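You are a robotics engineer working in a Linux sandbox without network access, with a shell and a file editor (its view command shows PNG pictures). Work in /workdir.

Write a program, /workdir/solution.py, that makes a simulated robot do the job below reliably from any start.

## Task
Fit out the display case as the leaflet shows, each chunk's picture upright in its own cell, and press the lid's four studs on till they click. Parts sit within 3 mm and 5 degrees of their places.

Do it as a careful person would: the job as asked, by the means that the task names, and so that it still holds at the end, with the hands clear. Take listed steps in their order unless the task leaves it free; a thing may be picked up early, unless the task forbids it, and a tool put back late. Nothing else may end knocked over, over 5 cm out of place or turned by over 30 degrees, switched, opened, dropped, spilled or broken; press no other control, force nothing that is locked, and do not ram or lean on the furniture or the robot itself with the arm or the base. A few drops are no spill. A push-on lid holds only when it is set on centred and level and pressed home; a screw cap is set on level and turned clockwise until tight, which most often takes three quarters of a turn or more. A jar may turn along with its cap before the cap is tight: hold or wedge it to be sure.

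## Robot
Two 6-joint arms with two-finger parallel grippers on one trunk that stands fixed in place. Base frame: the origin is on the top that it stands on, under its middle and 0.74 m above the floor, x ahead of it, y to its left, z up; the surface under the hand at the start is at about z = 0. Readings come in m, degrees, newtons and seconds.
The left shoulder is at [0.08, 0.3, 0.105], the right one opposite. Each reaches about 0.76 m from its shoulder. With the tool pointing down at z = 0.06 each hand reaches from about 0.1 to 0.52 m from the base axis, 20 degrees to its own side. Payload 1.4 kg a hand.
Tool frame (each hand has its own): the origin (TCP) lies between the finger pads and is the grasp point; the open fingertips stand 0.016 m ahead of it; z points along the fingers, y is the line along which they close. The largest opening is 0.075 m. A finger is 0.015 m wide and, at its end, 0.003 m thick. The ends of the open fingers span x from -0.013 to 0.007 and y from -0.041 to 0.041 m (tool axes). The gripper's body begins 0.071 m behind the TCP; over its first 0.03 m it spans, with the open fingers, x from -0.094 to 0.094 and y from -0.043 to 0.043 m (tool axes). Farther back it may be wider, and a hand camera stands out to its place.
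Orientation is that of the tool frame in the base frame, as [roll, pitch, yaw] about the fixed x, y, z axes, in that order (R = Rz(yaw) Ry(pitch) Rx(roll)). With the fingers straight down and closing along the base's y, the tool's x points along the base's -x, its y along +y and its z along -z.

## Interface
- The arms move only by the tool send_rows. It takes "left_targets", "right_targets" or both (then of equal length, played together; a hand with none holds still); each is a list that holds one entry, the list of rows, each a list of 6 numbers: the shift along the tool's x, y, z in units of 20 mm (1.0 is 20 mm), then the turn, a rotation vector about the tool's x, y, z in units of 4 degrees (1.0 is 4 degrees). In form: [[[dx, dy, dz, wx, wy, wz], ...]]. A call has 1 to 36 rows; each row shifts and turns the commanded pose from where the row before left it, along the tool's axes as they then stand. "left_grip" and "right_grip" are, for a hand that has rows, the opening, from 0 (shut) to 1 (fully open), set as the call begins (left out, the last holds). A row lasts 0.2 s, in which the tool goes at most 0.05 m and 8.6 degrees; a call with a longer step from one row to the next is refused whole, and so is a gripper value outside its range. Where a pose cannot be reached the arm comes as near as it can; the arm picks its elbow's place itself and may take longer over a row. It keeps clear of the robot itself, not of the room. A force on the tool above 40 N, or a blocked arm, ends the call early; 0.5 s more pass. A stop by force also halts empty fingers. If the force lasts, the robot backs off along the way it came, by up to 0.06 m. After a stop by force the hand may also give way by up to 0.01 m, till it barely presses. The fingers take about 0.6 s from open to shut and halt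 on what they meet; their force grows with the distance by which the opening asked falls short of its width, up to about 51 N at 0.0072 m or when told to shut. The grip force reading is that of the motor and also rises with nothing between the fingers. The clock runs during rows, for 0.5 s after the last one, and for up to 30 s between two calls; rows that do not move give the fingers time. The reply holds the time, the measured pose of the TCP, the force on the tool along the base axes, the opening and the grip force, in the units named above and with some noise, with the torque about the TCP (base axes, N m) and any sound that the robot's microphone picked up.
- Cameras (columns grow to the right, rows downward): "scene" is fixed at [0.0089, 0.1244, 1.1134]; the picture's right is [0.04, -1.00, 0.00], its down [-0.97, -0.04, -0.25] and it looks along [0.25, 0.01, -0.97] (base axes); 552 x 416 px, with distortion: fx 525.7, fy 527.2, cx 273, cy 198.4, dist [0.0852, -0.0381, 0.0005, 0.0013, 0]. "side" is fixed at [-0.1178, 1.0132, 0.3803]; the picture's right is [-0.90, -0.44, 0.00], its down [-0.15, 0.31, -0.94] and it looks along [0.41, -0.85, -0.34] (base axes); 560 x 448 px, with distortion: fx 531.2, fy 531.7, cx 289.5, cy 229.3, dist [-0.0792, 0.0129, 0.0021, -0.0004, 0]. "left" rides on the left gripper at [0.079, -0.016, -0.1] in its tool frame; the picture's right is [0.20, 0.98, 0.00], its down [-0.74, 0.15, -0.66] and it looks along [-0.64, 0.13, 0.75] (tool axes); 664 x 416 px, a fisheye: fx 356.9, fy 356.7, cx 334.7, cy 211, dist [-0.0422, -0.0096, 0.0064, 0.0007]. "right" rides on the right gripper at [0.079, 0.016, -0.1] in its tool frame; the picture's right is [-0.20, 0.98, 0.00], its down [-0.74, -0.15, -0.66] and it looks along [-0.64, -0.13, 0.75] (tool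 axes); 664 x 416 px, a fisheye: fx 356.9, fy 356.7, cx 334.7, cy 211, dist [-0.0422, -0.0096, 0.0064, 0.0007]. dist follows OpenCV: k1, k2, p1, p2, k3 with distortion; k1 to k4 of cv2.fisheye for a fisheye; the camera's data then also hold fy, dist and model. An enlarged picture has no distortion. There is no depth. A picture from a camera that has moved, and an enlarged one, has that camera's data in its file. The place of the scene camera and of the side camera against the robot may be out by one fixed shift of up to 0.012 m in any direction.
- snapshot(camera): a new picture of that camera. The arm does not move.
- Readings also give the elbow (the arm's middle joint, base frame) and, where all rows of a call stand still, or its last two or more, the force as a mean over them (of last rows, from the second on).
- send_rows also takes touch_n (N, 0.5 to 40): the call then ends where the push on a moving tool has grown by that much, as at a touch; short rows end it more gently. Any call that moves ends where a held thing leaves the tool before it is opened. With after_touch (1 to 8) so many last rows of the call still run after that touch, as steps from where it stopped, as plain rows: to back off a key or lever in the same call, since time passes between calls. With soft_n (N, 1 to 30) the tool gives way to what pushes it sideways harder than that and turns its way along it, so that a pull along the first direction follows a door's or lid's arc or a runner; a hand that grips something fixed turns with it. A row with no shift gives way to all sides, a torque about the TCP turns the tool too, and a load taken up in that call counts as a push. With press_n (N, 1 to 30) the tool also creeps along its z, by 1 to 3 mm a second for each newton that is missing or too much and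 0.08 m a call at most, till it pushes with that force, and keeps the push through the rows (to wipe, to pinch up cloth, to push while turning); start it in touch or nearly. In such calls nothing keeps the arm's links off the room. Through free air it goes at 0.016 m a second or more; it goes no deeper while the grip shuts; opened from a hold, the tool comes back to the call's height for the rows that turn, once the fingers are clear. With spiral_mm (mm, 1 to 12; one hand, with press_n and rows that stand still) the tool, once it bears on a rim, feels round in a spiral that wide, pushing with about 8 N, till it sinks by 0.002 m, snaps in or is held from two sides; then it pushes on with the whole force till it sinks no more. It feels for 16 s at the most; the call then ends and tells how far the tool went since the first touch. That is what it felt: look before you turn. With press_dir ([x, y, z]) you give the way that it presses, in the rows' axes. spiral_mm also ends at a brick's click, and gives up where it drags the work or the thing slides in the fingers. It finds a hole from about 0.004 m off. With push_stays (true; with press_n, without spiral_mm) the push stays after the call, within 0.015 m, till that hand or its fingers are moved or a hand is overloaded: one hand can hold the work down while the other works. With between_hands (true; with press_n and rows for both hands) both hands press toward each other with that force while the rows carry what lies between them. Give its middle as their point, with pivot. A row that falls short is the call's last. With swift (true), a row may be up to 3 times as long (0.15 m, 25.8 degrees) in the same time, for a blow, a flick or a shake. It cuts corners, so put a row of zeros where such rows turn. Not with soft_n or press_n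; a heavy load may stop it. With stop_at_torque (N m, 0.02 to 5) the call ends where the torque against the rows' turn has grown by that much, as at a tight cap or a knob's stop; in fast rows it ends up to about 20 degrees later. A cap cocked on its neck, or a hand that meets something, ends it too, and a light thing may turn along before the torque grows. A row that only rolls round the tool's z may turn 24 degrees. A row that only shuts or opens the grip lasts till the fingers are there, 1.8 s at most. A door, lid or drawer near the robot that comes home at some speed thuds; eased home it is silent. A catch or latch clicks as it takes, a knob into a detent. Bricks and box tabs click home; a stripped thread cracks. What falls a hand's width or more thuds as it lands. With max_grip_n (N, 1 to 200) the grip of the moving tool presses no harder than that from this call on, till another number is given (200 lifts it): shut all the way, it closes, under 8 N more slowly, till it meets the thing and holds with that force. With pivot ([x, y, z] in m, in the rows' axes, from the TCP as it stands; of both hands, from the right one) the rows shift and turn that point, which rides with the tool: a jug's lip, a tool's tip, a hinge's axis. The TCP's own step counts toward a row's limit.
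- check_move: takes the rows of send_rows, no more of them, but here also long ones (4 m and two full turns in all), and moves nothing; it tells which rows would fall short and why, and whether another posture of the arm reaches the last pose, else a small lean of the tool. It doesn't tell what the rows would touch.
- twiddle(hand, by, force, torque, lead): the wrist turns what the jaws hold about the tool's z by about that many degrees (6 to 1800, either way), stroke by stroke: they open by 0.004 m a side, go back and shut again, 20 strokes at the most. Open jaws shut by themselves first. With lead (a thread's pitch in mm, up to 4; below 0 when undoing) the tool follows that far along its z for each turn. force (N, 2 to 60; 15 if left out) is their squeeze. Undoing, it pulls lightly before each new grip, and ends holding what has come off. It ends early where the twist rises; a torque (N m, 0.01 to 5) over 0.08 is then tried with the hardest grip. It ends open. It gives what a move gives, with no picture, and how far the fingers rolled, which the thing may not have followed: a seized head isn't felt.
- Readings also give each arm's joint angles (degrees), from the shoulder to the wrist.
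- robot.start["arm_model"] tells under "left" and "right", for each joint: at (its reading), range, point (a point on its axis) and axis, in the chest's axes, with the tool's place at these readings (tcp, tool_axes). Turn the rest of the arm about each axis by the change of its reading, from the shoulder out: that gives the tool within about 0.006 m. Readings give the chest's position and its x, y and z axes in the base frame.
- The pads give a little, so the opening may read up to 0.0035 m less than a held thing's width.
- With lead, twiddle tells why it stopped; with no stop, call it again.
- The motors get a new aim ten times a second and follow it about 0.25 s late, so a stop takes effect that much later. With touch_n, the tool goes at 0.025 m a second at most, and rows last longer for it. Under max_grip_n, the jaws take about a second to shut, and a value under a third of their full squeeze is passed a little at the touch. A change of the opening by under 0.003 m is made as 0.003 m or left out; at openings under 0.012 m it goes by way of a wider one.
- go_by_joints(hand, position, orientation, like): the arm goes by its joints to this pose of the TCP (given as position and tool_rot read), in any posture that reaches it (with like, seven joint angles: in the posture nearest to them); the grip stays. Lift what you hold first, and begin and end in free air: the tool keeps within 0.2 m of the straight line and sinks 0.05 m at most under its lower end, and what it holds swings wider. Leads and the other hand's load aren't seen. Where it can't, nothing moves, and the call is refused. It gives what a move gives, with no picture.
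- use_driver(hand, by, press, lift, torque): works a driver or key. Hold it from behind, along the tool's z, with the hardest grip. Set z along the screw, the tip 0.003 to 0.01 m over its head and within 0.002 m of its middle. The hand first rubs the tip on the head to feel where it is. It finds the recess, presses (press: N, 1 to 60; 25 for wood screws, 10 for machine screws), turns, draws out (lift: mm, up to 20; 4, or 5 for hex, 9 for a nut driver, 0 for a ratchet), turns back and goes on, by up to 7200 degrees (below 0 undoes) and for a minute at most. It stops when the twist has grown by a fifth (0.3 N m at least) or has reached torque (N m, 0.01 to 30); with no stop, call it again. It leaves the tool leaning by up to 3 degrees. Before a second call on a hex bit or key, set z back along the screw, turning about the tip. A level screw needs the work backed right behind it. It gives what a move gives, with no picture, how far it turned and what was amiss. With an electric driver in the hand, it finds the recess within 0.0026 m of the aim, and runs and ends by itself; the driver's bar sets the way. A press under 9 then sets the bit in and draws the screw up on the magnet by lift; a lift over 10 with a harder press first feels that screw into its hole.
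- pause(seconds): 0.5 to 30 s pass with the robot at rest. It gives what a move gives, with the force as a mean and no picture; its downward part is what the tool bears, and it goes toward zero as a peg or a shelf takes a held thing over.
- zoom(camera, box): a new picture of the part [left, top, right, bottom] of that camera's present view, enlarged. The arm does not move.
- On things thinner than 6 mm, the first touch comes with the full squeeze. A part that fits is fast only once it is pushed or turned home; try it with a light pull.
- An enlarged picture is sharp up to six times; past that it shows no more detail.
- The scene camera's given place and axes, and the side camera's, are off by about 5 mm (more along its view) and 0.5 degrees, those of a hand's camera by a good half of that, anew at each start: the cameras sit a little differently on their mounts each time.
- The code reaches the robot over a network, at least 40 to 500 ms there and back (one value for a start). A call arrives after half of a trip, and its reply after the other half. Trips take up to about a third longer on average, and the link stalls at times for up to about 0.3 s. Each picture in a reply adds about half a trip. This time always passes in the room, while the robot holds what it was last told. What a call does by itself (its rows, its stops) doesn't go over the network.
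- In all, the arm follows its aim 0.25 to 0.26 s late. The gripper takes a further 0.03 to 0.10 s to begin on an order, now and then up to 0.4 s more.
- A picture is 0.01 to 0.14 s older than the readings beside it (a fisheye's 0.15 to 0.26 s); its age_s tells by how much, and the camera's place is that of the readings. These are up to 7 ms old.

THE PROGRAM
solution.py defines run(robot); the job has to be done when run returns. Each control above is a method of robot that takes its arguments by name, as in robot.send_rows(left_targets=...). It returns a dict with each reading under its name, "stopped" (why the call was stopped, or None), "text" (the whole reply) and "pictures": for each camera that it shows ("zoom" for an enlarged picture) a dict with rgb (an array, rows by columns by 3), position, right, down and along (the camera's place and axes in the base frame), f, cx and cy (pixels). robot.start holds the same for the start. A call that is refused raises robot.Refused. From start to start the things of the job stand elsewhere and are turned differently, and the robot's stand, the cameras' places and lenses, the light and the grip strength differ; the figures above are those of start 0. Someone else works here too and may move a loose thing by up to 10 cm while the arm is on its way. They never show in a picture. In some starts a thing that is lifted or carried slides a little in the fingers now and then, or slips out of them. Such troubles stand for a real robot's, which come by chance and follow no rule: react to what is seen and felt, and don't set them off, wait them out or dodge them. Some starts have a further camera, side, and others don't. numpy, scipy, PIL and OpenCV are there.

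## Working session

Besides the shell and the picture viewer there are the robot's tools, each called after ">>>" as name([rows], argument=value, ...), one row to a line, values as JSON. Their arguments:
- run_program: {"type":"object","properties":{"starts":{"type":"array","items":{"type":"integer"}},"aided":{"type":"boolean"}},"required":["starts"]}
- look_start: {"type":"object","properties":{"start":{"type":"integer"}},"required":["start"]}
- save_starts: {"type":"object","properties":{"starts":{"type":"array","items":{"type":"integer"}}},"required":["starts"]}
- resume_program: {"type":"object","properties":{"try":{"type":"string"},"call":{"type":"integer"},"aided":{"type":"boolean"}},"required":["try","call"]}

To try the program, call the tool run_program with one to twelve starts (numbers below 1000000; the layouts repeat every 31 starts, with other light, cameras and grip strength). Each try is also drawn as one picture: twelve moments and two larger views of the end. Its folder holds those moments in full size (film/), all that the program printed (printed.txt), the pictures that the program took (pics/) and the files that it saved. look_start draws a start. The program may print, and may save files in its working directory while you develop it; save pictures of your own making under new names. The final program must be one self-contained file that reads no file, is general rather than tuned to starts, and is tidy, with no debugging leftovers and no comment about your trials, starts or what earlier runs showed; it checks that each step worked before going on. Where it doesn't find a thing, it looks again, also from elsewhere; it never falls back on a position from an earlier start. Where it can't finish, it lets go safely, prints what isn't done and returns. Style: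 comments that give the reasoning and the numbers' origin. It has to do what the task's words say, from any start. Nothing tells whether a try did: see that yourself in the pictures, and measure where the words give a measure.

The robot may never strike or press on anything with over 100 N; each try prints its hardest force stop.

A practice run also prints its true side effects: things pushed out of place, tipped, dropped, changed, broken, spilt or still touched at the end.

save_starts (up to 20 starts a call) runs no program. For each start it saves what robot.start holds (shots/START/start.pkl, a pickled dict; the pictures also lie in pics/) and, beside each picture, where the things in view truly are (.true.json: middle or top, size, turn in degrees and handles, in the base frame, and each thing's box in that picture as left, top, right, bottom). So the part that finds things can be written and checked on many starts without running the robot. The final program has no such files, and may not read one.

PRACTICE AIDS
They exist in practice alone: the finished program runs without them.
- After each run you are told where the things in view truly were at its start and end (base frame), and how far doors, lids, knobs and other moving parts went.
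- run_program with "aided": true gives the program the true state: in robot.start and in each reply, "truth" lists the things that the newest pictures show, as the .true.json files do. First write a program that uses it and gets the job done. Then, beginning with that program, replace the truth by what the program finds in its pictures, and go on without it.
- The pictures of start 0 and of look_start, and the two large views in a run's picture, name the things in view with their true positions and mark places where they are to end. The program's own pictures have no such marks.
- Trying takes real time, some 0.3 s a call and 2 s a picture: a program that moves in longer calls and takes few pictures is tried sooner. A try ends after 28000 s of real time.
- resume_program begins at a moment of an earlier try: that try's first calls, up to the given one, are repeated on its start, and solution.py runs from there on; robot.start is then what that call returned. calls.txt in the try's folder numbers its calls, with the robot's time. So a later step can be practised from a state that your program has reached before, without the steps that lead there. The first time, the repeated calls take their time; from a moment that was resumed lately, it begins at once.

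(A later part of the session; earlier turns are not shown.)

```bash
cd /workdir && cat src/70_room.py src/80_parts.py
```

```text
# ---------------------------------------------------------------- the room: looking, and keeping clear

class Thing(Frame):
    """A thing on the table. How it is searched for: stencil, the height and reach of that, the grid's
    pitch, the turns to try, and the share of its outline that must show for it to count as seen."""

    stencil, level, reach, pitch, yaws, enough = None, 0.0, 0.2, 5 * MM, (0.0,), 0.55
    vague = 1.2         # how far off the stencil's best place may be, in pitches
    least = 20          # with fewer edge points, a find may be a stretch of some other thing
    lie, handled = None, False      # once it has been handled, it may lie in any way and on anything

    def __init__(self, belief, name, shape):
        super().__init__(belief, belief, np.eye(4), np.eye(6))
        self.name, self.shape, self.known = name, shape, False

    def rest_at(self, T, shift, angle, lie=None):
        """Believe it to rest at about T. If that is on the mat, its height and lean are certain."""
        raised = carry(T, self.shape.corners)[:, 2].min() > MM or np.abs(T[2, :3]).max() < np.cos(DEG)
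        height, lean = (2 * MM, 3 * DEG) if raised else (0.2 * MM, 0.001)
        self.reset(self.belief, T, in_own_axes(T, spread([shift, shift, height], [lean, lean, angle])))

    def guesses(self, picture, area):
        return sweep(picture, self.stencil, self.level, self.reach, self.pitch, self.yaws, area)

    def surroundings(self, far=0.15):
        return self.T[:2, 3] + np.array([[-1], [1]]) * (far + self.reach)


class Case(Thing):
    stencil, level, yaws, least = staticmethod(case_stencil), RIM, np.arange(0, 180, 4) * DEG, 120
    enough = 0.5

    def guesses(self, picture, area):
        """From above it looks the same either way round, so its front is taken to face as it did."""
        return [T if T[:3, 0] @ self.T[:3, 0] > 0 else T @ HALF_TURN for T in super().guesses(picture, area)]


class Rack(Thing):
    stencil, level, pitch, yaws, enough = staticmethod(rack_stencil), 0.0325, 4 * MM, np.arange(0, 360, 5) * DEG, 0.5
    least = 60

    def guesses(self, picture, area):
        """But for the long divider's ends, it looks the same the other way round."""
        for T in super().guesses(picture, area):
            yield from (T, T @ standing(0, RACK_SEATS[3][1, 3], np.pi))


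class Pin(Thing):
    least = 10


class Leaflet(Thing):
    stencil, reach, yaws, enough, vague = staticmethod(leaflet_stencil), 0.25, np.arange(-40, 41, 2) * DEG, 0.7, 4

    def guesses(self, picture, area):
        """The foot of the back wall looks much the same, but has no mat beyond its ends."""
        back = mat_bounds(picture)[1, 0]
        return [T for T in super().guesses(picture, area) if T[0, 3] < back - 0.05]


# The robot's own fixed parts: each arm's foot plate with the space over it that the robot refuses
# to enter, each arm's column, and the camera mast between them.
FIXTURES = [(Shape([(box((-40, 40), (-102, 102), (0, 4)), HIDING), (box((-27, 27), (-95, 95), (0, 45)), HIDING),
                    (np.vstack([circle(0.036, z, 12) for z in (0, 0.06)]), HIDING),
                    (np.vstack([circle(0.056, z, 12) for z in (0.06, 0.145)]), HIDING)]), standing(*base[:2]))
            for base in BASES.values()]
FIXTURES += [(Shape([(np.vstack([circle(0.052, z, 12) for z in (0, 0.06)]), HIDING)]), np.eye(4))]
MAST = Shape([(box((-250, 35), (-32, 32), (0, 800)), HIDING)]), np.eye(4)       # it leans back within this
FOLDED = np.array([-55, 146, 25, 0, 0]) * DEG       # all joints but the swing: low and short, so it hides little


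def lookouts():
    """Postures from which a hand's camera overlooks the table, either aslant or straight down."""
    postures = []
    for reach in 0.18, 0.27, 0.36:
        q = joints_for("left", pose(BASES["left"] + [reach, 0, 0.03], about(1, np.pi)))
        for swing, wrist in itertools.product(range(-130, 131, 13), [(0, 0), (0, 90), (0, -90), (-30, 90), (30, -90)]):
            postures.append(np.r_[swing * DEG, q[1:4], np.radians(wrist)])
    return np.array(postures)


LOOKOUTS = lookouts()


class Room:
    def __init__(self, robot):
        self.robot, self.belief = robot, Belief()
        self.arms = [Arm(robot, side, self.belief) for side in BASES]
        self.lenses = {name: Picture(robot.start["pictures"][name], name) for name in ("scene", *BASES)}
        self.cameras = {arm.side: arm.camera for arm in self.arms}
        self.cameras["scene"] = Frame(self.belief, self.belief, self.lenses["scene"].T, spread([0.007, 0.007, 0.01], 0.6 * DEG))
        self.things, self.mat = [], None

    # ---- pictures

    def picture(self, camera, box=None):
        if box is None:
            result = Picture(self.robot.snapshot(camera=camera)["pictures"][camera], camera)
        else:
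            result = Picture(self.robot.zoom(camera=camera, box=[int(v) for v in box])["pictures"]["zoom"], camera)
        result.T = self.cameras[camera].T
        trace("picture", result)
        return result

    def close_up(self, camera, points):
        """A picture enlarged to these points of the room, as far as they are in view."""
        lens = self.lenses[camera]
        uv = lens.project(carry(inverse(self.cameras[camera].T), points))
        size = np.array([lens.width, lens.height])
        low, high = np.clip(uv.min(0) - 12, 0, size), np.clip(uv.max(0) + 12, 0, size)
        return self.picture(camera, np.r_[low, high] if (high - low > 20).all() else None)

    def sharp_scene(self):
        whole = self.picture("scene")
        size = np.array([whole.width, whole.height])
        boxes = [np.r_[np.maximum(size * cell // 3 - 6, 0), np.minimum(size * (cell + 1) // 3 + 6, size)]
                 for cell in np.array(list(np.ndindex(3, 3)))]
        return mosaic(whole, [self.picture("scene", box) for box in boxes])

    def calibrate_camera(self, arm):
        """Find how a hand's camera sits from where it sees the open fingers."""
        guess, J = self.belief.between(arm.camera, arm)
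        fit = fit_edges(self.lenses[arm.side], FingerOutline(arm.gap), guess, J @ self.belief.cov @ J.T)
        if fit.share > 0.4:
            self.belief.learn(J, fit, spread(0.15 * MM, 0.15 * DEG))

    # ---- measuring and finding

    def solids(self, without=(), arms=()):
        return (FIXTURES + [(thing.shape, thing.T) for thing in self.things if thing.known and thing not in without] +
                [solid for arm in arms for solid in arm.solids()])

    def hidden(self, camera, points, solids):
        view = inverse(self.cameras[camera].T)
        X = carry(view, points)
        return cast([(shape, view @ T) for shape, T in solids], unit(X))[0] < np.linalg.norm(X, axis=1)

    def hand_of(self, frame):
        while frame is not self.belief and frame not in self.arms:
            frame = frame.parent
        return frame

    def fit(self, thing, picture, cov):
        """Fit a thing about where it is believed to be. What stands or rides with it shifts along with it."""
        view = inverse(self.cameras[picture.camera].T)
        guess = view @ thing.T
        along = [other for other in self.things
                 if other.known and other is not thing and self.hand_of(other) is self.hand_of(thing)]
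        fixed = [(shape, view @ T) for shape, T in self.solids(along + [thing], self.arms * picture.shows_arms)]
        along = [(other.shape, inverse(thing.T) @ other.T) for other in along]
        fit = thing.shape.fit(picture, guess, cov + spread(0.05 * MM, 0.02 * DEG),
                              lambda T: fixed + [(shape, T @ offset) for shape, offset in along])
        trace("fit", thing, [picture], guess, cov, fit, fixed + [(shape, fit.T @ offset) for shape, offset in along])
        return fit

    def doubt(self, thing, fit, picture):
        """The error that a fit has however good it looks. Blur and my sizes misplace an edge a little,
        which in a small thing makes a large error of distance and tilt."""
        eye = inverse(fit.T)[:3, 3] - thing.shape.middle
        share = 0.001 + (0.05 * MM + thing.shape.smear * length(eye) / picture.focal[0]) / thing.shape.high[0]
        return spread(0.1 * MM, share * np.array([2, 2, 0.5])) + np.pad(np.outer(eye, eye) * share ** 2, (0, 3))

    def measure(self, thing, picture, *slacks):
        """Refine a thing's pose from a picture; False if it is not seen. It may have moved by the first slack or,
        if that gives no good fit, by the next; the arm may then also be further off than was thought."""
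        camera, tried = self.cameras[picture.camera], []
        _, J = self.belief.between(camera, thing)
        arms = [arm for arm in self.arms if (arm is camera.parent) != (arm is self.hand_of(thing))]
        astray = sum(J[:, arm.span][:, :6] @ J[:, arm.span][:, :6].T for arm in arms)
        for k, slack in enumerate(slacks):
            fit = self.fit(thing, picture, 2 * J @ self.belief.cov @ J.T + slack + astray * ((0.2 + 0.6 * k) * DEG) ** 2)
            tried.append((fit.share * (fit.count >= thing.least / 2) - 0.07 * k, k, fit))
            if max(tried)[0] > thing.enough + 0.2:
                break
        share, k, fit = max(tried)
        if share < thing.enough:
            return False
        doubt = self.doubt(thing, fit, picture)
        self.belief.loosen(thing, slacks[k])
        for arm, angle in itertools.product(arms, (0.1, 0.2, 0.3, 0.5)):
            if self.belief.surprise(J, fit, doubt) > 3.5:
                trace("surprise", self.belief.surprise(J, fit, doubt))
                arm.loosen(angle * DEG)
        trace("measured", self, thing, camera, fit, doubt)
        self.belief.learn(J, fit, doubt)
        return True

    def let_down(self, thing, T):
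        """The pose in which a thing, let down level from over T, comes to rest on what is under it."""
        middle, level = carry(T, thing.shape.middle) * [1, 1, 0], np.arange(0, 0.06, 0.5 * MM)
        foot = (thing.shape.spread_points(0.85) - thing.shape.middle) @ T[:3, :3].T * [1, 1, 0]
        columns, heights = middle + foot[:, None] + level[:, None] * UP, np.zeros(len(foot))
        for shape, place in self.solids([thing])[len(FIXTURES):]:
            heights = np.maximum(heights, (level * (shape.clearance(place, columns) <= 0)).max(1))
        steepest = 0.6 if thing.shape.radius > 0.05 else 0
        *slope, height = linprog([0, 0, 1], -(foot + UP), -heights, bounds=[(-steepest, steepest)] * 2 + [(0, 1)]).x
        return pose(middle + height * UP, turn(np.arctan([slope[1], -slope[0], 0]))) @ shifted(T, -middle)

    def guesses(self, thing, picture, area):
        """Poses at which a picture may show a thing, each with the way it would lie and how vague its turn is."""
        others = self.solids([other for other in self.things if thing in (other, other.parent)], self.arms * picture.shows_arms)

        def stands_free(T):     # a small thing may be just a detail of some other thing
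            behind = picture.on_level(picture.pixel(carry(T, [thing.shape.middle])), 5 * MM)
            return self.on_mat(T) and (thing.shape.radius > 0.05 or not self.hidden(picture.camera, behind, others)[0])

        for T in itertools.islice(filter(stands_free, thing.guesses(picture, area)), 6):
            yield T, thing.upright, 3 * DEG
        for T, lie, vague in thing.fallen_guesses(picture, area, self.alike(thing)) if thing.handled else ():
            thing.shape, sight, rests = lie.shape, picture.T[:3, 3] - carry(T, lie.shape.middle), []
            for height in 0, RIM:       # further along the line of sight, it would lie on top of something
                for _ in range(2):
                    rest = self.let_down(thing, shifted(T, sight * [1, 1, 0] * height / sight[2]))
                    height = (carry(rest, lie.shape.middle) - carry(T, lie.shape.middle))[2]
                rests.append(rest)
            for k, rest in enumerate([T] + rests):
                if all(np.abs(rest - earlier).max() > 0.006 for earlier in ([T] + rests)[:k]) and self.has_room(thing, rest):
                    yield rest, lie, vague

    def on_mat(self, T):
        return ((T[:2, 3] > self.mat[0]) & (T[:2, 3] < self.mat[1] + 0.03)).all()

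    def has_room(self, thing, T):
        points = carry(T, thing.shape.spread_points(0.6))
        return self.on_mat(T) and all(shape.clearance(place, points).min() > -MM
                                      for shape, place in self.solids([thing])[len(FIXTURES):])

    def find(self, thing, picture, area=TABLE):
        """Search a picture for a thing that lies somewhere on the table."""
        camera, tried = self.cameras[picture.camera], []
        before, picture.T = (thing.parent, thing.local, thing.lie, thing.shape, self.belief.cov.copy()), camera.T
        for guess, lie, vague in list(self.guesses(thing, picture, area)):
            thing.rest_at(guess, 0.1, 1.0, lie)
            G, J = self.belief.between(camera, thing)
            ray = unit(inverse(G)[:3, 3])       # the guess tells the direction in which it lies, and its turn
            told = np.pad(np.eye(3) - np.outer(ray, ray), (0, 3)) / (thing.vague * thing.pitch) ** 2
            told[3:, 3:] = np.outer(guess[2, :3], guess[2, :3]) / vague ** 2
            fit = self.fit(thing, picture, np.linalg.inv(np.linalg.inv(J @ self.belief.cov @ J.T) + told))
            tried.append((fit.share * (fit.count >= thing.least) * self.on_mat(camera.T @ fit.T), len(tried), guess, lie, J, fit))
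            if len(tried) % 2 == 0 and max(tried)[0] > thing.enough + 0.15 and not thing.handled:
                break
        if not tried or max(tried)[0] < thing.enough:
            thing.parent, thing.local, thing.lie, thing.shape, self.belief.cov = before
            return False
        _, _, guess, lie, J, fit = max(tried)
        thing.rest_at(guess, 0.1, 1.0, lie)
        self.belief.learn(J, fit, self.doubt(thing, fit, picture))
        thing.known = True
        return True

    # ---- keeping clear

    def clearance(self, arm, q, gap, load=None, without=(), beside=None):
        """For each row of joint angles, the least distance of the arm from anything else. load is (thing, its pose
        in the hand); the things in without do not count; beside lists solids to go by instead of the other arm's."""
        balls = hand_balls(arm.side, gap)
        if load:
            thing, held = load
            points = np.vstack([thing.shape.corners[::1 + len(thing.shape.corners) // 24], thing.shape.edges[::5, :3]])
            balls = np.vstack([balls, np.c_[carry(held, points), np.zeros(len(points))]])
            without = [*without, thing]
        T = tool_pose(arm.side, q)
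        hand = balls[:, :3] @ T[:, :3, :3].transpose(0, 2, 1) + T[:, None, :3, 3]
        limbs, thickness = limb_balls(arm.side, q)
        points, radii = np.concatenate([hand, limbs[:, 2:]], 1), np.r_[balls[:, 3], thickness[2:]]
        # The table, and the walls that stand along the mat's far and right edges.
        room = np.minimum(points[..., 2], np.minimum(self.mat[1, 0] - points[..., 0], points[..., 1] - self.mat[0, 1]) - 0.01)
        for shape, place in [MAST] + self.solids(without) + (self.other(arm).solids() if beside is None else beside):
            room = np.minimum(room, shape.clearance(place, points) - shape.berth)
        own = np.linalg.norm(hand[:, :, None] - limbs[:, None, :4], axis=3) - thickness[:4] - balls[:, 3:]
        return np.minimum((room - radii).min(1), own.min((1, 2)) - 0.01)

    def route(self, arm, goal, gap):
        """A clear path of joint angles: straight if that will do, else by the shortest detour among many tried."""
        load = arm.load and (arm.load, arm.load.local)
        start, rng = arm.joints, np.random.default_rng(0)
        ends = self.clearance(arm, np.array([start, goal]), gap, load)
        lifted = joints_for(arm.side, tool_pose(arm.side, np.array([start, goal])) + pose(0.04 * UP) - np.eye(4))
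        routes = [[], list(lifted), [np.r_[start[0], FOLDED]], [np.r_[goal[0], FOLDED]],
                  [np.r_[start[0], FOLDED], np.r_[goal[0], FOLDED]]]
        for size in np.linspace(0.1, 0.9, 120):
            corners = start + np.outer(np.sort(rng.random(2)), goal - start)
            routes.append(corners + rng.standard_normal(6) * size * [0.4, 0.6, 0.6, 0.6, 0, 0.6])
            corners[:, 1:4] = LOOKOUTS[rng.integers(len(LOOKOUTS)), 1:4]        # drawn in, with the hand hanging down
            routes.append(corners + rng.standard_normal((2, 6)) * size * [0.2, 0.1, 0.1, 0.1, 0, 1.0])
        routes = [np.array([start, *corners, goal]) for corners in routes
                  if all(((q > LOWEST + 0.04) & (q < HIGHEST - 0.04)).all() and q[2] > 0.5 for q in corners)]
        for corners in sorted(routes, key=lambda r: np.linalg.norm(np.diff(r, axis=0), axis=1).sum()):
            path = np.vstack([np.linspace(a, b, int(np.abs(b - a).max() / (3 * DEG)) + 3) for a, b in zip(corners, corners[1:])])
            # Two centimetres of room, but near either end no more than there is at that end.
            from_ends = np.abs(path[:, None] - [start, goal]).max(2)
            needed = np.minimum(0.02, (ends - 2 * MM + 0.03 * from_ends).min(1))
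            if (self.clearance(arm, path, gap, load) >= needed).all():
                return path
        arm.shunned.append(goal)
        raise Setback(f"no clear way for the {arm.side} arm")

    def other(self, arm):
        return self.arms[arm is self.arms[0]]

    def make_way(self, arm, goal):
        """Have the other arm folded away, well clear of where this one is to go."""
        other, there = self.other(arm), arm.solids(goal)
        folded = np.abs(other.q[1:] - FOLDED).max() < 0.2
        if not other.load and (not folded or self.clearance(other, other.joints[None], other.gap, beside=there)[0] < 0.03):
            self.park(other, clear_of=there)

    def may_go(self, arm, *poses):
        self.make_way(arm, joints_for(arm.side, poses[0]))
        return arm.allows(*poses)

    def travel(self, arm, goal, gap=None):
        self.make_way(arm, goal)
        arm.follow(self.route(arm, goal, max(arm.gap, gap or 0)), gap=gap)

    def park(self, arm, keep_in_view=None, clear_of=()):
        """Fold an arm away, swung to where it hides the fewest of these points from the scene camera."""
        outward = np.sign(BASES[arm.side][1])
        postures = np.array([np.r_[swing * outward * DEG, FOLDED] for swing in (10, 0, -15, 40, -35, 70, 100, 130)])
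        room = self.clearance(arm, postures, arm.gap, beside=[*self.other(arm).solids(), *clear_of])
        postures = postures[room >= min(0.03, room.max())]
        if keep_in_view is not None:
            postures = sorted(postures, key=lambda q: self.hidden("scene", keep_in_view, arm.solids(q)).sum())
        for posture in postures:
            if np.abs(arm.joints - posture).max() < 0.1:
                return
            with contextlib.suppress(Setback):
                return arm.follow(self.route(arm, posture, arm.gap))
        raise Setback(f"no room to fold the {arm.side} arm")

    def look_from_elsewhere(self, points, facing=None, arms=None):
        """Bring a hand's camera to where it sees most of these points (of faces with these normals).
        Gives its picture and which points it shows; no picture if none can be seen."""
        views = []
        for arm in arms or self.arms:
            postures = LOOKOUTS[self.clearance(arm, LOOKOUTS, arm.gap, beside=[]) > 0.025]
            hand = [(hand_shape(WIDEST), inverse(arm.camera.local))]
            for q, T in zip(postures, tool_pose(arm.side, postures) @ arm.camera.local):
                X, toward = carry(inverse(T), points), unit(T[:3, 3] - points)
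                distance = np.linalg.norm(X, axis=1)
                square = (toward * (UP if facing is None else facing)).sum(1)
                shows = self.lenses[arm.side].inside(self.lenses[arm.side].project(X), 30) & (square > 0.4) & (distance < 0.42)
                shows[shows] = np.isinf(cast(hand, unit(X[shows]))[0])
                views.append(((shows * (1 + square - distance)).sum(), arm, q, shows))
        for worth, arm, q, shows in sorted(views, key=lambda view: -view[0])[:5]:
            if worth > 0:
                with contextlib.suppress(Setback):
                    self.travel(arm, q, None if arm.load else WIDEST)
                    return self.picture(arm.side), shows
        return None, None

    def overview(self):
        """A sharp picture of the whole table, put together from two postures of the arms so that they hide little."""
        first = self.sharp_scene()
        if self.mat is None:
            self.mat = mat_bounds(first)
        arms = [solid for arm in self.arms for solid in arm.solids()]
        points, _, shows = from_above(first, 0, 0.02, self.mat)
        unseen = points[shows][self.hidden("scene", points[shows], arms)]
        for arm in self.arms:
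            self.park(arm, unseen)
        second = self.sharp_scene()
        pixels = np.stack(np.meshgrid(np.arange(0, first.width, 8), np.arange(0, first.height, 8)), -1)
        ground = first.on_level(pixels.reshape(-1, 2), 0)
        covered = self.hidden("scene", ground, [solid for arm in self.arms for solid in arm.solids()])
        covered = cv2.dilate(np.float32(covered).reshape(pixels.shape[:2]), np.ones((5, 5)))
        covered *= ~self.hidden("scene", ground, arms).reshape(covered.shape)
        blend = cv2.resize(cv2.blur(covered, (3, 3)), (first.width, first.height))[..., None]
        second.rgb, second.shows_arms = second.rgb + blend * (first.rgb - second.rgb), False
        trace("overview", self, second)
        return second


# ---------------------------------------------------------------- the parts and the ways to hold them

HALF_TURN = standing(0, 0, np.pi)


def grip_set(yaws, tilts, tip_height, contact=(-0.5, 10.5), along=0.0):
    """Tool poses in a part's frame, and a cost for each. The hand only ever tilts about the line along
    which it closes, so the pads stay upright. The pads' point contact (x, z in mm) lies over the part's
    middle, or that far from it toward the camera; the fingers' lowest corner is at tip_height."""
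    grips, costs = [], []
    for (yaw, cost), tilt in itertools.product(yaws, tilts):
        R = about(1, np.pi - tilt * DEG)
        lowest = min((R @ [x, 0, 15.5])[2] for x in (FINGER_EDGE, -5.5))
        place = np.array([-along - (R @ [contact[0], 0, contact[1]])[0], 0, tip_height - lowest]) * MM
        grips.append(standing(0, 0, yaw * DEG) @ pose(place, R))
        costs.append(cost + (tilt / 22) ** 2)
    return np.array(grips), np.array(costs)


class Part(Thing):
    """A thing to be fitted. seats are its allowed poses on its site, the case or a pin; width is what the fingers close on,
    opening what they come with; depth is how far it goes straight down into its seat."""

    symmetric, gives, tolerance = True, (1.0, 0.7, 0.7, 1.0), np.array([6, 6, 9]) * MM

    def __init__(self, name, shape, site, seat):
        super().__init__(site.belief, name, shape)
        self.site, self.seat, self.fitted, self.clicked = site, seat, False, False

    @property
    def seats(self):
        return [self.seat, self.seat @ HALF_TURN][:1 + self.symmetric]

    def settle_in(self, planned):
        """Closing fingers draw a part to their middle and may turn it a little."""
        self.local = shifted(self.local, [0, -self.local[1, 3], 0])
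        self.loosen(self.gives[0] * MM, np.array(self.gives[1:]) * DEG)


class Divider(Part):
    width, opening, depth, enough = (3 * MM, 8 * MM), 0.02, 0.036, 0.45

    def settle_in(self, planned):
        super().settle_in(planned)
        self.assume(self.parent, planned, [0.1, 0.3 * MM, 0.1], [0.5 * DEG, 1.0, 0.3 * DEG])     # its faces lie on the pads


class LongDivider(Divider):
    # Held between the middle notch and the next.
    grips, costs = grip_set([(0, 0), (180, 0)], range(-30, 36, 5), 12, along=-18)


class ShortDivider(Divider):
    # Held off its middle, so that the fingers end up beside the long divider.
    grips, costs = grip_set([(0, 0), (180, 0)], range(-30, 36, 5), 14, along=27)


class ChunkPart(Part):
    level, reach, pitch, enough, symmetric = 0.01, 0.027, 3 * MM, 0.45, False
    width, opening, depth, gives = (0.025, 0.039), 0.052, 0.036, (1.5, 1.5, 1.5, 7.0)
    tolerance = np.array([1.9, 1.9, 5]) * MM
    # Its flattest sides are those above and below the picture.
    grips, costs = grip_set([(0, 0), (180, 0), (90, 0.5), (270, 0.5)], range(-30, 51, 5), 4, contact=(-2.5, 8))

    def guesses(self, picture, area):
        return [standing(*picture.on_level(uv, CHUNK_HEIGHT)[:2], yaw)
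                for _, colour, uv, yaw in chunks_in(picture, *area.ravel()) if colour == self.shape.colour]


class LidPart(Part):
    stencil, level, reach, pitch, enough = staticmethod(brass_stencil), 0.0135, 0.024, 2 * MM, 0.4
    width, opening, depth = (0.017, 0.024), 0.04, 0.03
    grips, costs = grip_set([(yaw, 0) for yaw in range(0, 360, 30)], range(-10, 41, 5), 7)

    def guesses(self, picture, area):
        for knob in super().guesses(picture, area):
            yaw, haze = lid_yaw(picture, knob[:3, 3])
            if haze > 0.2:
                yield knob @ standing(0, 0, yaw)


class Stud(Part):
    stencil, level, reach, pitch, enough = staticmethod(brass_stencil), 0.008, 0.024, 2 * MM, 0.45
    width, opening, depth = (0.012, 0.018), 0.032, 0.02
    grips, costs = grip_set([(yaw, 0) for yaw in range(0, 360, 15)], range(-30, 56, 5), 4)

    @property
    def seats(self):
        return [self.seat @ standing(0, 0, yaw * DEG) for yaw in range(0, 360, 15)]

    def correct(self, change):
        super().correct(change * [1, 1, 1, 1, 1, 0])        # it is round, so its turn is mine to choose
```

```bash
cd /workdir && cat src/90_job.py
```

```text
# ---------------------------------------------------------------- the job

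class Job(Room):
    def __init__(self, robot):
        super().__init__(robot)
        self.case = case = Case(self.belief, "case", None)
        self.leaflet, self.rack = Leaflet(self.belief, "leaflet", LEAFLET), Rack(self.belief, "rack", None)
        self.dividers = [LongDivider("long divider", LONG_DIVIDER, case, pose(FLOOR * UP))]
        self.dividers += [ShortDivider(f"short divider {k + 1}", SHORT_DIVIDER, case,
                                       standing(x * CELL_PITCH, 0, np.pi / 2, FLOOR)) for k, x in enumerate((0, -1, 1))]
        self.chunks = [ChunkPart(f"{colour} chunk", Chunk(colour), case,
                                 standing((k % 4 - 1.5) * CELL_PITCH, (0.5 - k // 4) * ROW_PITCH, 0, FLOOR))
                       for k, colour in enumerate(CHUNKS)]
        self.lid, self.studs = LidPart("lid", LID, case, pose(RIM * UP)), []
        for k, place in enumerate(PINS):
            pin = Pin(self.belief, "pin", PIN)
            pin.reset(case, pose(place), spread(0.2 * MM, 0.1 * DEG))
            self.studs.append(Stud(f"stud {k + 1}", STUD, pin, pose(LID_THICKNESS * UP)))
        self.parts = self.dividers + self.chunks + [self.lid] + self.studs      # in the leaflet's order
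        for divider, seat in zip(self.dividers, RACK_SEATS):
            divider.reset(self.rack, seat, spread([1.0 * MM, 0.3 * MM, 0.3 * MM], [1.0 * DEG, 0.1 * DEG, 0.2 * DEG]))
        self.regroup()
        self.things = [self.case, self.leaflet, self.rack] + self.parts
        self.front_known = False

    def regroup(self):
        """A divider that is not being dealt with counts as a part of the rack or case that it stands in."""
        for holder, shape in (self.rack, rack_shape), (self.case, case_shape):
            holder.shape = shape([(d.shape, d.local) for d in self.dividers if d.parent is holder and not d.known])

    # ---- finding things

    def survey(self):
        for arm in self.arms:
            self.calibrate_camera(arm)
        picture = self.overview()
        self.search([thing for thing in self.things if thing not in self.dividers], picture)
        if self.case.known:
            self.read_nameplate(picture)

    def search(self, wanted, picture, area=TABLE):
        """Find these things in a picture and, as long as any is missing, through the hands' cameras."""
        unseen = from_above(picture, 0, 0.04, np.clip(area, *self.mat))[0].reshape(-1, 3)
        for _ in range(10):
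            wanted = [thing for thing in wanted if not self.find(thing, picture, area)]
            if not wanted or not len(unseen):
                break
            picture, shown = self.look_from_elsewhere(unseen)
            if picture is None:
                break
            unseen = unseen[~shown]
        return not wanted

    def read_nameplate(self, picture):
        """Settle which long side is the front, if either shows well: the brass plate is yellower than the wood beside it."""
        picture.T, eye = self.cameras[picture.camera].T, (inverse(self.case.T) @ picture.T)[:3, 3]
        side = np.sign(eye[1])
        x = np.r_[np.arange(-38, 39, 2), np.arange(55, 94, 2), np.arange(-93, -54, 2)]
        points = carry(self.case.T, box(x, [72 * side], (14, 17, 20)))
        uv = picture.pixel(points)
        shows = picture.inside(uv) & ~self.hidden(picture.camera, points, self.solids([self.case], self.arms))
        plate = np.repeat(np.abs(x) < 45, 3)
        if unit(eye - [0, 0.072 * side, 0])[1] * side < 0.3 or min(shows[plate].mean(), shows[~plate].mean()) < 0.3:
            return
        blue = tint(picture.sample(uv))[:, 1]
        yellower = np.median(blue[shows & ~plate]) - np.median(blue[shows & plate])
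        trace("nameplate", picture.camera, side, yellower)
        self.front_known = yellower > 0.25 or abs(yellower) < 0.08
        if self.front_known and (yellower > 0.25) == (side > 0):
            self.case.local = self.case.local @ HALF_TURN
            self.belief.loosen(self.case, np.zeros((6, 6)), [-1, -1, 1, -1, -1, 1])

    def find_front(self):
        points = box(range(-75, 76, 15), (-72, 72), (17,))
        for _ in range(4):
            if self.front_known:
                return
            picture, shown = self.look_from_elsewhere(carry(self.case.T, points), np.outer(np.sign(points[:, 1]), self.case.T[:3, 1]))
            if picture is None:
                break
            if self.track(self.case, picture):
                self.read_nameplate(picture)
                points = points[~shown]
            else:
                self.find_again(self.case)
        if not self.front_known:
            raise Setback("the nameplate was not seen")

    def track(self, thing, picture):
        """Measure a thing where it is expected, or else a good way around there."""
        return self.measure(thing, picture, *(spread([size, size, 0], [0, 0, size / thing.shape.radius])
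                                              for size in (0.3 * MM, 8 * MM)))

    def find_again(self, thing):
        """Look for a thing that is not where it was: nearby first, then all over the table."""
        near = thing.T[:2, 3] + np.array([[-1], [1]]) * (0.15 + thing.reach)
        corners = block(near[:, 0], near[:, 1], (0, 0.04))
        for arm in self.arms:
            if not arm.load:
                self.park(arm, block(np.linspace(*near[:, 0], 9), np.linspace(*near[:, 1], 9), (0,)))
        if not self.search([thing], self.close_up("scene", corners), near) and not self.search([thing], self.sharp_scene()):
            raise Setback(f"the {thing.name} was not found")

    def sight(self, thing, picture):
        """Measure a thing on the table from the hand. If it has been moved, find it and have the step planned anew."""
        expected = thing.T
        if not self.track(thing, picture):
            near = thing.T[:2, 3] + np.array([[-1], [1]]) * (0.15 + thing.reach)
            if not self.find(thing, picture, near):
                self.find_again(thing)
                raise Setback(f"the {thing.name} was not where it had been")
        if length(apart(expected, thing.T)[:3]) > 0.025:
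            raise Setback(f"the {thing.name} was not where it had been")

    # ---- choosing hand and grip

    def rate(self, part, arm, at, rise, gap):
        """For each grip, the cost of holding the part with it at this pose and of getting there from above."""
        T = at @ part.grips
        cost = arm.strain(T) + arm.strain(over(T, rise)) + arm.strain(T + pose(rise * UP) - np.eye(4)) / 9
        able = np.flatnonzero(np.isfinite(cost))
        for poses, least, plenty in ((T, 0.3 * MM, 3 * MM), (over(T, rise), 3 * MM, 0.02)) if len(able) else ():
            room = self.clearance(arm, joints_for(arm.side, poses[able]), gap, without=[part], beside=[])
            cost[able] += np.where(room > least, 2 * np.maximum(1 - room / plenty, 0) ** 2, np.inf)
        return cost

    def rise_of(self, part):
        return part.depth if part.parent is part.site else 0.02 if part.shape.radius > 0.05 else 0.004

    def plan(self, part):
        """The hand and grip to take a part with, and the spot on the table to bring it to first if no
        grip serves both where it lies and at its seat: from there it is taken anew, by either hand."""
        taking = np.array([self.rate(part, arm, part.T, self.rise_of(part), self.opening_for(part)) for arm in self.arms])
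        seating = np.array([self.seat_costs(part, arm) for arm in self.arms])
        direct = taking + seating + 1.5 * part.costs
        k, g = np.unravel_index(direct.argmin(), direct.shape)
        best = direct.min(), self.arms[k], part.grips[g], None
        detour = 2.5
        if best[0] > detour and np.isfinite(taking.min() + seating.min()):
            first, second = taking + part.costs, seating + 1.5 * part.costs
            spots, crowding = self.free_spots(part)
            reach = np.full((len(spots),) + taking.shape, np.inf)
            for k, arm in enumerate(self.arms):
                useful = (first[k] < first.min() + 1.0) | (second[k] < second.min() + 1.0)
                reach[:, k, useful] = arm.strain(spots[:, None] @ part.grips[useful])
            rough = (reach + first).min((1, 2)) + (reach + second).min((1, 2)) + crowding
            for count, s in enumerate(np.argsort(rough)[:150]):
                if rough[s] + detour >= best[0] or (count > 8 and best[0] < rough[s] + detour + 0.5):
                    break
                there = np.array([self.rate(part, arm, spots[s], 0.02, part.opening) for arm in self.arms])
                k, g = np.unravel_index((there + first).argmin(), first.shape)
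                cost = (there + first).min() + (there + second).min() + crowding[s] + detour
                if cost < best[0]:
                    best = cost, self.arms[k], part.grips[g], spots[s]
        trace("plan", part.name, "at", part.T[:3, 3], "cost %.2f direct %.2f" % (best[0], direct.min()), best[1].side, "tilt %.0f" % (180 - lean_of(best[2]) / DEG), None if best[3] is None else best[3][:2, 3])
        if not np.isfinite(best[0]):
            raise Setback(f"no hand can bring the {part.name} to its seat")
        return best[1:]

    def opening_for(self, part):
        return part.width[1] + 1 * MM if part.parent is self.case else part.opening

    def seat_costs(self, part, arm):
        gap = part.width[1] + 1 * MM
        if part in self.studs:      # round, so of a grip only the tilt matters here
            costs = self.rate(part, arm, part.site.T @ part.seat, part.depth, gap).reshape(len(part.seats), -1)
            return np.tile(costs.min(0), len(costs))
        return np.min([self.rate(part, arm, self.case.T @ seat, part.depth, gap) for seat in part.seats], 0)

    def free_spots(self, part):
        """Poses on the mat where a part could be put down, and a cost for being near other things or far off."""
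        turns = range(0, 360, 30) if part not in self.studs else range(0, 360, 45)
        spots = np.array([standing(x, y, yaw * DEG) for x in np.arange(0.15, 0.5, 0.035)
                          for y in np.arange(-0.49, 0.6, 0.035) for yaw in turns])
        way = np.linalg.norm(spots[:, None, :2, 3] - [part.T[:2, 3], self.case.T[:2, 3]], axis=2)
        outline = np.vstack([part.shape.corners[::1 + len(part.shape.corners) // 16], part.shape.edges[::6, :3]])
        outline = np.vstack([outline * [share, share, 1] for share in np.arange(1, 0, -0.035 / part.shape.radius)])
        points = outline @ spots[:, :3, :3].transpose(0, 2, 1) + spots[:, None, :3, 3]
        room = np.minimum(points[..., :2] - self.mat[0], self.mat[1] - points[..., :2]).min((1, 2))
        for shape, T in self.solids([part]):
            near = (room > 0.02) & (np.linalg.norm(spots[:, :3, 3] - carry(T, shape.middle), axis=1) < shape.radius + part.shape.radius + 0.05)
            room[near] = np.minimum(room[near], shape.clearance(T, points[near]).min(1))
        free = room > 0.02
        return spots[free], (np.maximum(1 - room / 0.05, 0) + 0.5 * way.sum(1))[free]

    # ---- taking and putting down

    def take(self, arm, part, grip):
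        rise, opening = self.rise_of(part), self.opening_for(part)
        self.travel(arm, joints_for(arm.side, over(part.T @ grip, rise)), opening)
        self.sight_part(arm, part)
        # A second look with the fingertips just above the part leaves only a short way to go blind.
        T = part.T @ grip
        clear = part.shape.high[2] + 8 * MM - (grip[2, 3] - 0.016)
        near = shifted(T, min(rise, clear) * UP + max(clear - rise, 0) * T[:3, 2] / T[2, 2])
        arm.move(near)
        self.sight_part(arm, part)
        if part in self.studs:
            self.track(part, self.close_up(arm.side, carry(part.T, STUD.corners)))
        T = part.T @ grip
        arm.move(shifted(T, min(rise, clear) * UP), T, step=0.008)
        if length(apart(arm.T, T)[:3]) > 1.2 * MM:
            arm.move(T)
        trace("at grasp", apart(arm.T, T) / U_)
        arm.grip(0)
        if not part.width[0] - 2 * MM < arm.gap < part.width[1] + 2 * MM:
            arm.grip(opening)
            arm.withdraw(rise)
            part.loosen([5 * MM, 5 * MM, 0], [0, 0, 0.1])
            raise Setback(f"the fingers missed the {part.name}")
        part.ride_on(arm)
        part.settle_in(inverse(grip))
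        arm.load, part.fitted = part, False
        arm.withdraw(rise)

    def sight_part(self, arm, part):
        picture = self.picture(arm.side)
        if part.parent is self.belief:
            self.sight(part, picture)
        else:
            self.sight(self.rack if part.parent is self.rack else self.case, picture)
            if not self.track(part, picture):
                raise Setback(f"the {part.name} was not where it had been")

    def see_load(self, arm, picture):
        """Measure how the part lies in the hand, where it may have slid."""
        part = arm.load
        own = adjoint(inverse(part.local))
        slides = [own @ spread(np.array([size, 0.1, size]) * MM, np.array([0.1, 1.2 * size, 0.1]) * DEG) @ own.T
                  for size in (0.5, 4)]
        if arm.gap < part.width[0] - 2 * MM or not self.measure(part, picture, *slides):
            raise Setback(f"the {part.name} is not in the hand as it was")
        trace("in hand", part.name, as_six(part.local) / U_)

    def put_down(self, arm, spot):
        part = arm.load
        self.travel(arm, joints_for(arm.side, over(spot @ inverse(part.local), 0.02)))
        with contextlib.suppress(Setback):
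            self.see_load(arm, self.picture(arm.side))
        T = spot @ inverse(part.local)
        arm.move(shifted(T, 0.02 * UP), shifted(T, 3 * MM * UP), step=0.008, free=False)
        self.press(arm, 2)
        arm.grip(part.opening)
        arm.load = None
        part.stand(part.T, 2 * MM, 2 * MM / part.shape.radius)
        arm.withdraw(0.02)

    def fetch(self, part):
        """Get a part into a hand that can bring it to its seat."""
        for _ in range(16):
            arm, grip, spot = self.plan(part)
            T = np.array([at @ grip for at in (part.T, spot) if at is not None])
            if not self.may_go(arm, *T, *over(T, self.rise_of(part))):
                continue
            self.take(arm, part, grip)
            if spot is None:
                return arm
            self.put_down(arm, spot)
        raise Setback(f"no grip on the {part.name} served")

    # ---- fitting

    def tool_at(self, part, seat, height=0.0):
        return part.site.T @ shifted(seat, height * UP) @ inverse(part.local)

    def off_seat(self, part, seat):
        """How far each corner of a part is from its place (n x 3, in the case's axes)."""
        return carry(inverse(part.site.T) @ part.T, part.shape.corners) - carry(seat, part.shape.corners)

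    def see_both(self, arm):
        """Measure the case and the held part. A stud has but a millimetre to spare, so it and its pin are enlarged."""
        part, picture = arm.load, self.picture(arm.side)
        self.sight(self.case, picture)
        if part in self.studs:
            picture = self.close_up(arm.side, np.vstack([carry(T, STUD.corners) for T in (part.T, part.site.T)]))
            self.measure(part.site, picture, spread([MM, MM, 0], 0))
        self.see_load(arm, picture)

    def line_up(self, arm, seat, height, tolerance):
        """Hold the part that high over its seat, looking and correcting until it is within the tolerance."""
        part = arm.load
        for attempt in range(6):
            arm.settle(self.tool_at(part, seat, height))
            self.see_both(arm)
            off = self.off_seat(part, seat)
            trace("line up", as_six(inverse(seat) @ inverse(part.site.T) @ part.T) / U_, np.abs(off[:, :2]).max() / MM)
            if np.abs(off[:, :2]).max() < tolerance + attempt * 0.25 * MM:
                return
        raise Setback(f"the {part.name} could not be lined up")

    def bring(self, arm):
        """Carry the held part to over the handiest of its seats."""
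        part, costs = arm.load, []
        for seat in part.seats:
            T = np.array([self.tool_at(part, seat), over(self.tool_at(part, seat), part.depth)])
            costs.append(arm.strain(T).sum())
            if np.isfinite(costs[-1]):
                room = self.clearance(arm, joints_for(arm.side, T), arm.gap + 4 * MM, without=[part], beside=[])
                costs[-1] += 2 * (np.maximum(1 - room / [3 * MM, 0.02], 0) ** 2).sum()
        for k in np.argsort(costs):
            T = self.tool_at(part, part.seats[k])
            if costs[k] < 16 and self.may_go(arm, T, over(T, part.depth)):
                self.travel(arm, joints_for(arm.side, over(T, part.depth)))
                self.see_both(arm)
                return part.seats[k]
        raise Setback(f"the {part.name} cannot be fitted as it is held")

    def press(self, arm, force, commands=(), **options):
        down = unit((inverse(arm.command) @ arm.commands_near([shifted(arm.T, -5 * MM * UP)])[0])[:3, 3])
        arm.send([*commands] + [arm.command] * (3 if commands else 7), press_n=force, press_dir=down.tolist(), **options)
        if force > 6:       # or else the joints would stay wound up, and spring when the fingers open
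            self.press(arm, 1.5)

    def wiggle(self, arm, size, rows, sink=0.0):
        """Commands that rub the held part's ends to and fro, each at its own pace, so that each passes over its slot.
        As it sinks it sways lengthwise with the trailing end dipped: that end finds its slot first and then, pushed
        to the slot's back, sets the other end right. The joints' friction swallows up to 2 mm of each stroke."""
        part, poses, half = arm.load, [], arm.load.shape.high[0]
        for k in range(1, rows + 1):
            one, other, sway = size * min((k + 3) / 12, 1, (rows - k) / 6) * np.sin(np.array([1.57, 1.1, 0.19]) * k)
            sway *= 1.6 if sink else 0.5
            change = standing(sway, (one + other) / 2, (one - other) / (2 * half), -sink * (k / rows) ** 0.4)
            poses.append(part.T @ change @ pose(R=about(1, -0.6 * sway / half)) @ inverse(part.local))
        self.case.loosen([1.5 * MM, 1.5 * MM, 0], [0, 0, 0.4 * DEG])
        return arm.commands_near(poses)

    def let_go(self, arm):
        part = arm.load
        arm.grip(arm.gap + 6 * MM if part in self.dividers + self.chunks else part.opening)
        arm.load = None
        part.ride_on(part.site)
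        part.loosen(MM, MM / part.shape.radius)
        arm.withdraw(part.depth)

    def height_over(self, part, seat):
        return self.off_seat(part, seat)[:, 2].mean()

    def slot_in(self, arm, seat, depth):
        """For a divider, which goes that deep into its slots with half a millimetre to spare, and for the lid, which
        goes over its pins. The first stretch is slow: an end that ran ahead would tip the part and jam it."""
        part = arm.load
        for size in np.array([1.5, 2, 2.5, 3.5]) * MM:
            self.line_up(arm, seat, depth + 6 * MM, 1.2 * MM)
            arm.move(self.tool_at(part, seat, depth + 2 * MM), free=False)
            arm.send(self.wiggle(arm, size, 36, sink=8 * MM))
            trace("shallow", as_six(inverse(seat) @ inverse(self.case.T) @ part.T) / U_)
            self.press(arm, 5, self.wiggle(arm, 0.7 * size, 18))
            self.see_both(arm)
            trace("after wiggle", as_six(inverse(seat) @ inverse(self.case.T) @ part.T) / U_)
            if self.height_over(part, seat) < 2.5 * MM + depth / 5:
                return self.press(arm, 12)
            self.level(arm, seat @ pose((0, 6 * MM, depth)))
        raise Setback(f"the {part.name} did not go down into its seat")

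    def level(self, arm, rest):
        """Press a part that may have tipped in the fingers down just beside its seat, where it comes to lie level."""
        part = arm.load
        sunk = max(-self.height_over(part, rest), 0) + 5 * MM
        arm.move(shifted(arm.T, 2 * sunk * UP), self.tool_at(part, rest, sunk), step=0.008)
        self.press(arm, 6, [arm.command] * 12)
        part.loosen([MM, 0, 2 * MM], [0, 6 * DEG, 0])
        trace("level", as_six(inverse(rest) @ inverse(self.case.T) @ part.T) / U_)
        part.assume(part.site, rest, [0.1, 0.1, 0.3 * MM], [1.0, 0.1 * DEG, 1.0])
        arm.move(shifted(arm.T, 6 * MM * UP))

    def set_in(self, arm, seat):
        """Lower a chunk into its cell. If it drifts as it touches down, aim off by that and try again."""
        part, drift = arm.load, np.zeros(3)
        arm.move(self.tool_at(part, seat, part.depth))
        self.see_both(arm)
        arm.move(self.tool_at(part, seat, part.depth), self.tool_at(part, seat, 6 * MM))
        for _ in range(3):
            self.line_up(arm, shifted(seat, -drift), 2.5 * MM, 1 * MM)
            self.press(arm, 2)
            self.see_both(arm)
            off = self.off_seat(part, seat) * [1, 1, 0]
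            trace("down", as_six(inverse(seat) @ inverse(part.site.T) @ part.T) / U_)
            if np.abs(off).max() < 1.3 * MM:
                return
            drift += 0.6 * off.mean(0)

    def click_on(self, arm, seat):
        """On top of its pin a stud stands 8.5 mm over its seat; slipped over it, 4 mm."""
        stud, clicks = arm.load, arm.clicks
        for _ in range(3):
            arm.move(self.tool_at(stud, seat, 0.028))       # from this high, all of the pin shows
            self.see_both(arm)
            self.line_up(arm, seat, 0.013, 0.5 * MM)
            arm.move(self.tool_at(stud, seat, 0.010), free=False)
            self.press(arm, 3)
            trace("touch", as_six(inverse(seat) @ inverse(stud.site.T) @ stud.T) / U_)
            if self.height_over(stud, seat) > 5.5 * MM:
                self.press(arm, 8, spiral_mm=3)
            trace("sought", as_six(inverse(seat) @ inverse(stud.site.T) @ stud.T) / U_)
            if self.height_over(stud, seat) < 5.8 * MM or arm.clicks > clicks:
                self.press(arm, 20)         # pushed much harder, it slides in the fingers
                stud.clicked = arm.clicks > clicks
                return
            arm.move(shifted(arm.T, 0.012 * UP))
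        raise Setback(f"the {stud.name} did not go over its pin")

    def press_home(self, stud):
        """Press a stud that needs more than a grip can give with the shut fingertips, as upright as may be."""
        costs = np.array([self.rate(stud, arm, stud.site.T @ stud.seat, stud.depth, 0) + 3 * stud.costs for arm in self.arms])
        k, g = np.unravel_index(costs.argmin(), costs.shape)
        if np.isinf(costs[k, g]):
            raise Setback(f"no hand can press the {stud.name}")
        arm, R = self.arms[k], (stud.site.T @ stud.grips[g])[:3, :3]
        tip, clicks = np.array([np.clip(0.75 - 60 * R[2, 0], -4, 5), 0, 15.5]) * MM, arm.clicks      # their lowest point

        def tool(height):
            return pose(carry(stud.site.T @ stud.seat, (0.016 + height) * UP) - R @ tip, R)

        self.travel(arm, joints_for(arm.side, tool(0.03)), 0)
        self.sight_part(arm, stud)
        for _ in range(2):
            arm.settle(tool(9 * MM))
            self.sight(self.case, self.picture(arm.side))
        self.press(arm, 4)
        trace("thumb", apart(tool(0), arm.T) / U_)
        for leeway in 4 * MM, 7 * MM:
            if arm.clicks == clicks and length(apart(tool(2 * MM), arm.T)[:3]) < leeway:
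                self.press(arm, 30)
        stud.clicked = arm.clicks > clicks
        arm.move(shifted(arm.T, 0.03 * UP))
        if not stud.clicked:
            raise Setback(f"the {stud.name} did not click")

    def place(self, part):
        if part in self.dividers and part.parent is self.rack:
            part.known = True
            self.regroup()
        if not part.known:
            self.find_again(part)
        arm = self.hand_of(part) if self.hand_of(part) in self.arms else self.fetch(part)
        seat = self.bring(arm)
        if part in self.chunks:
            self.set_in(arm, seat)
        elif part in self.studs:
            self.click_on(arm, seat)
        else:
            self.slot_in(arm, seat, PIN_TOP - RIM if part is self.lid else DIVIDER_HEIGHT)
        self.let_go(arm)
        picture = self.picture(arm.side)
        self.sight(self.case, picture)
        # The hand has felt all but a chunk go home, so a poor view of them is no cause for doubt.
        seen = self.track(part, picture) or part not in self.chunks
        trace("left", self, part, seat)
        if not part.clicked and (not seen or (np.abs(self.off_seat(part, seat)) > part.tolerance).any()):
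            raise Setback(f"the {part.name} does not sit in its place")
        part.fitted = True
        if part not in self.chunks:         # its seat holds it more exactly than it can be seen
            part.reset(part.site, seat, spread([0.3 * MM, 0.3 * MM, 2 * MM if part in self.studs else 0], 0.2 * DEG))
        if part in self.dividers:
            part.known = False
            self.regroup()

    def install(self, part):
        if not part.fitted and not part.clicked:
            self.place(part)
        if part in self.studs and not part.clicked:
            self.press_home(part)

    # ---- getting over setbacks

    def back_off(self):
        """Raise the hands, and note if one has lost what it held."""
        for arm in self.arms:
            if arm.load and arm.gap < arm.load.width[0] - 2 * MM:
                arm.load.stand(arm.load.T, 0.1, 1.0)
                arm.load.known, arm.load = False, None
            if arm.T[2, 3] < CARRY_HEIGHT - 0.02:
                with contextlib.suppress(Setback):
                    arm.withdraw(0.03)

    def set_aside(self, arm):
        """Put down whatever a hand holds, on a free spot nearby."""
        part = arm.load
        spots, crowding = self.free_spots(part)
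        T = spots @ inverse(part.local)
        cost = arm.strain(T) + arm.strain(over(T, 0.02)) + crowding
        for s in np.argsort(cost)[:min(200, np.isfinite(cost).sum())]:
            q = joints_for(arm.side, np.array([T[s], over(T[s], 0.02)]))
            if (self.clearance(arm, q, part.opening, without=[part], beside=[]) > [0, 0.015]).all():
                return self.put_down(arm, spots[s])
        raise Setback(f"there is no spot to put the {part.name} on")

    def persist(self, step, *args):
        """Try a step again after each setback; after every second one, with the part gripped anew."""
        for attempt in range(10):
            try:
                if attempt:
                    self.back_off()
                for arm in self.arms:
                    if arm.load and attempt % 2 == 0:
                        self.set_aside(arm)
                return step(*args)
            except (Setback, self.robot.Refused) as setback:
                reason = str(setback)
                trace("setback", reason, self)
        raise Setback(reason)

    def work(self):
        self.persist(self.survey)
        self.persist(self.find_front)
        for part in self.parts:
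            self.persist(self.install, part)
```

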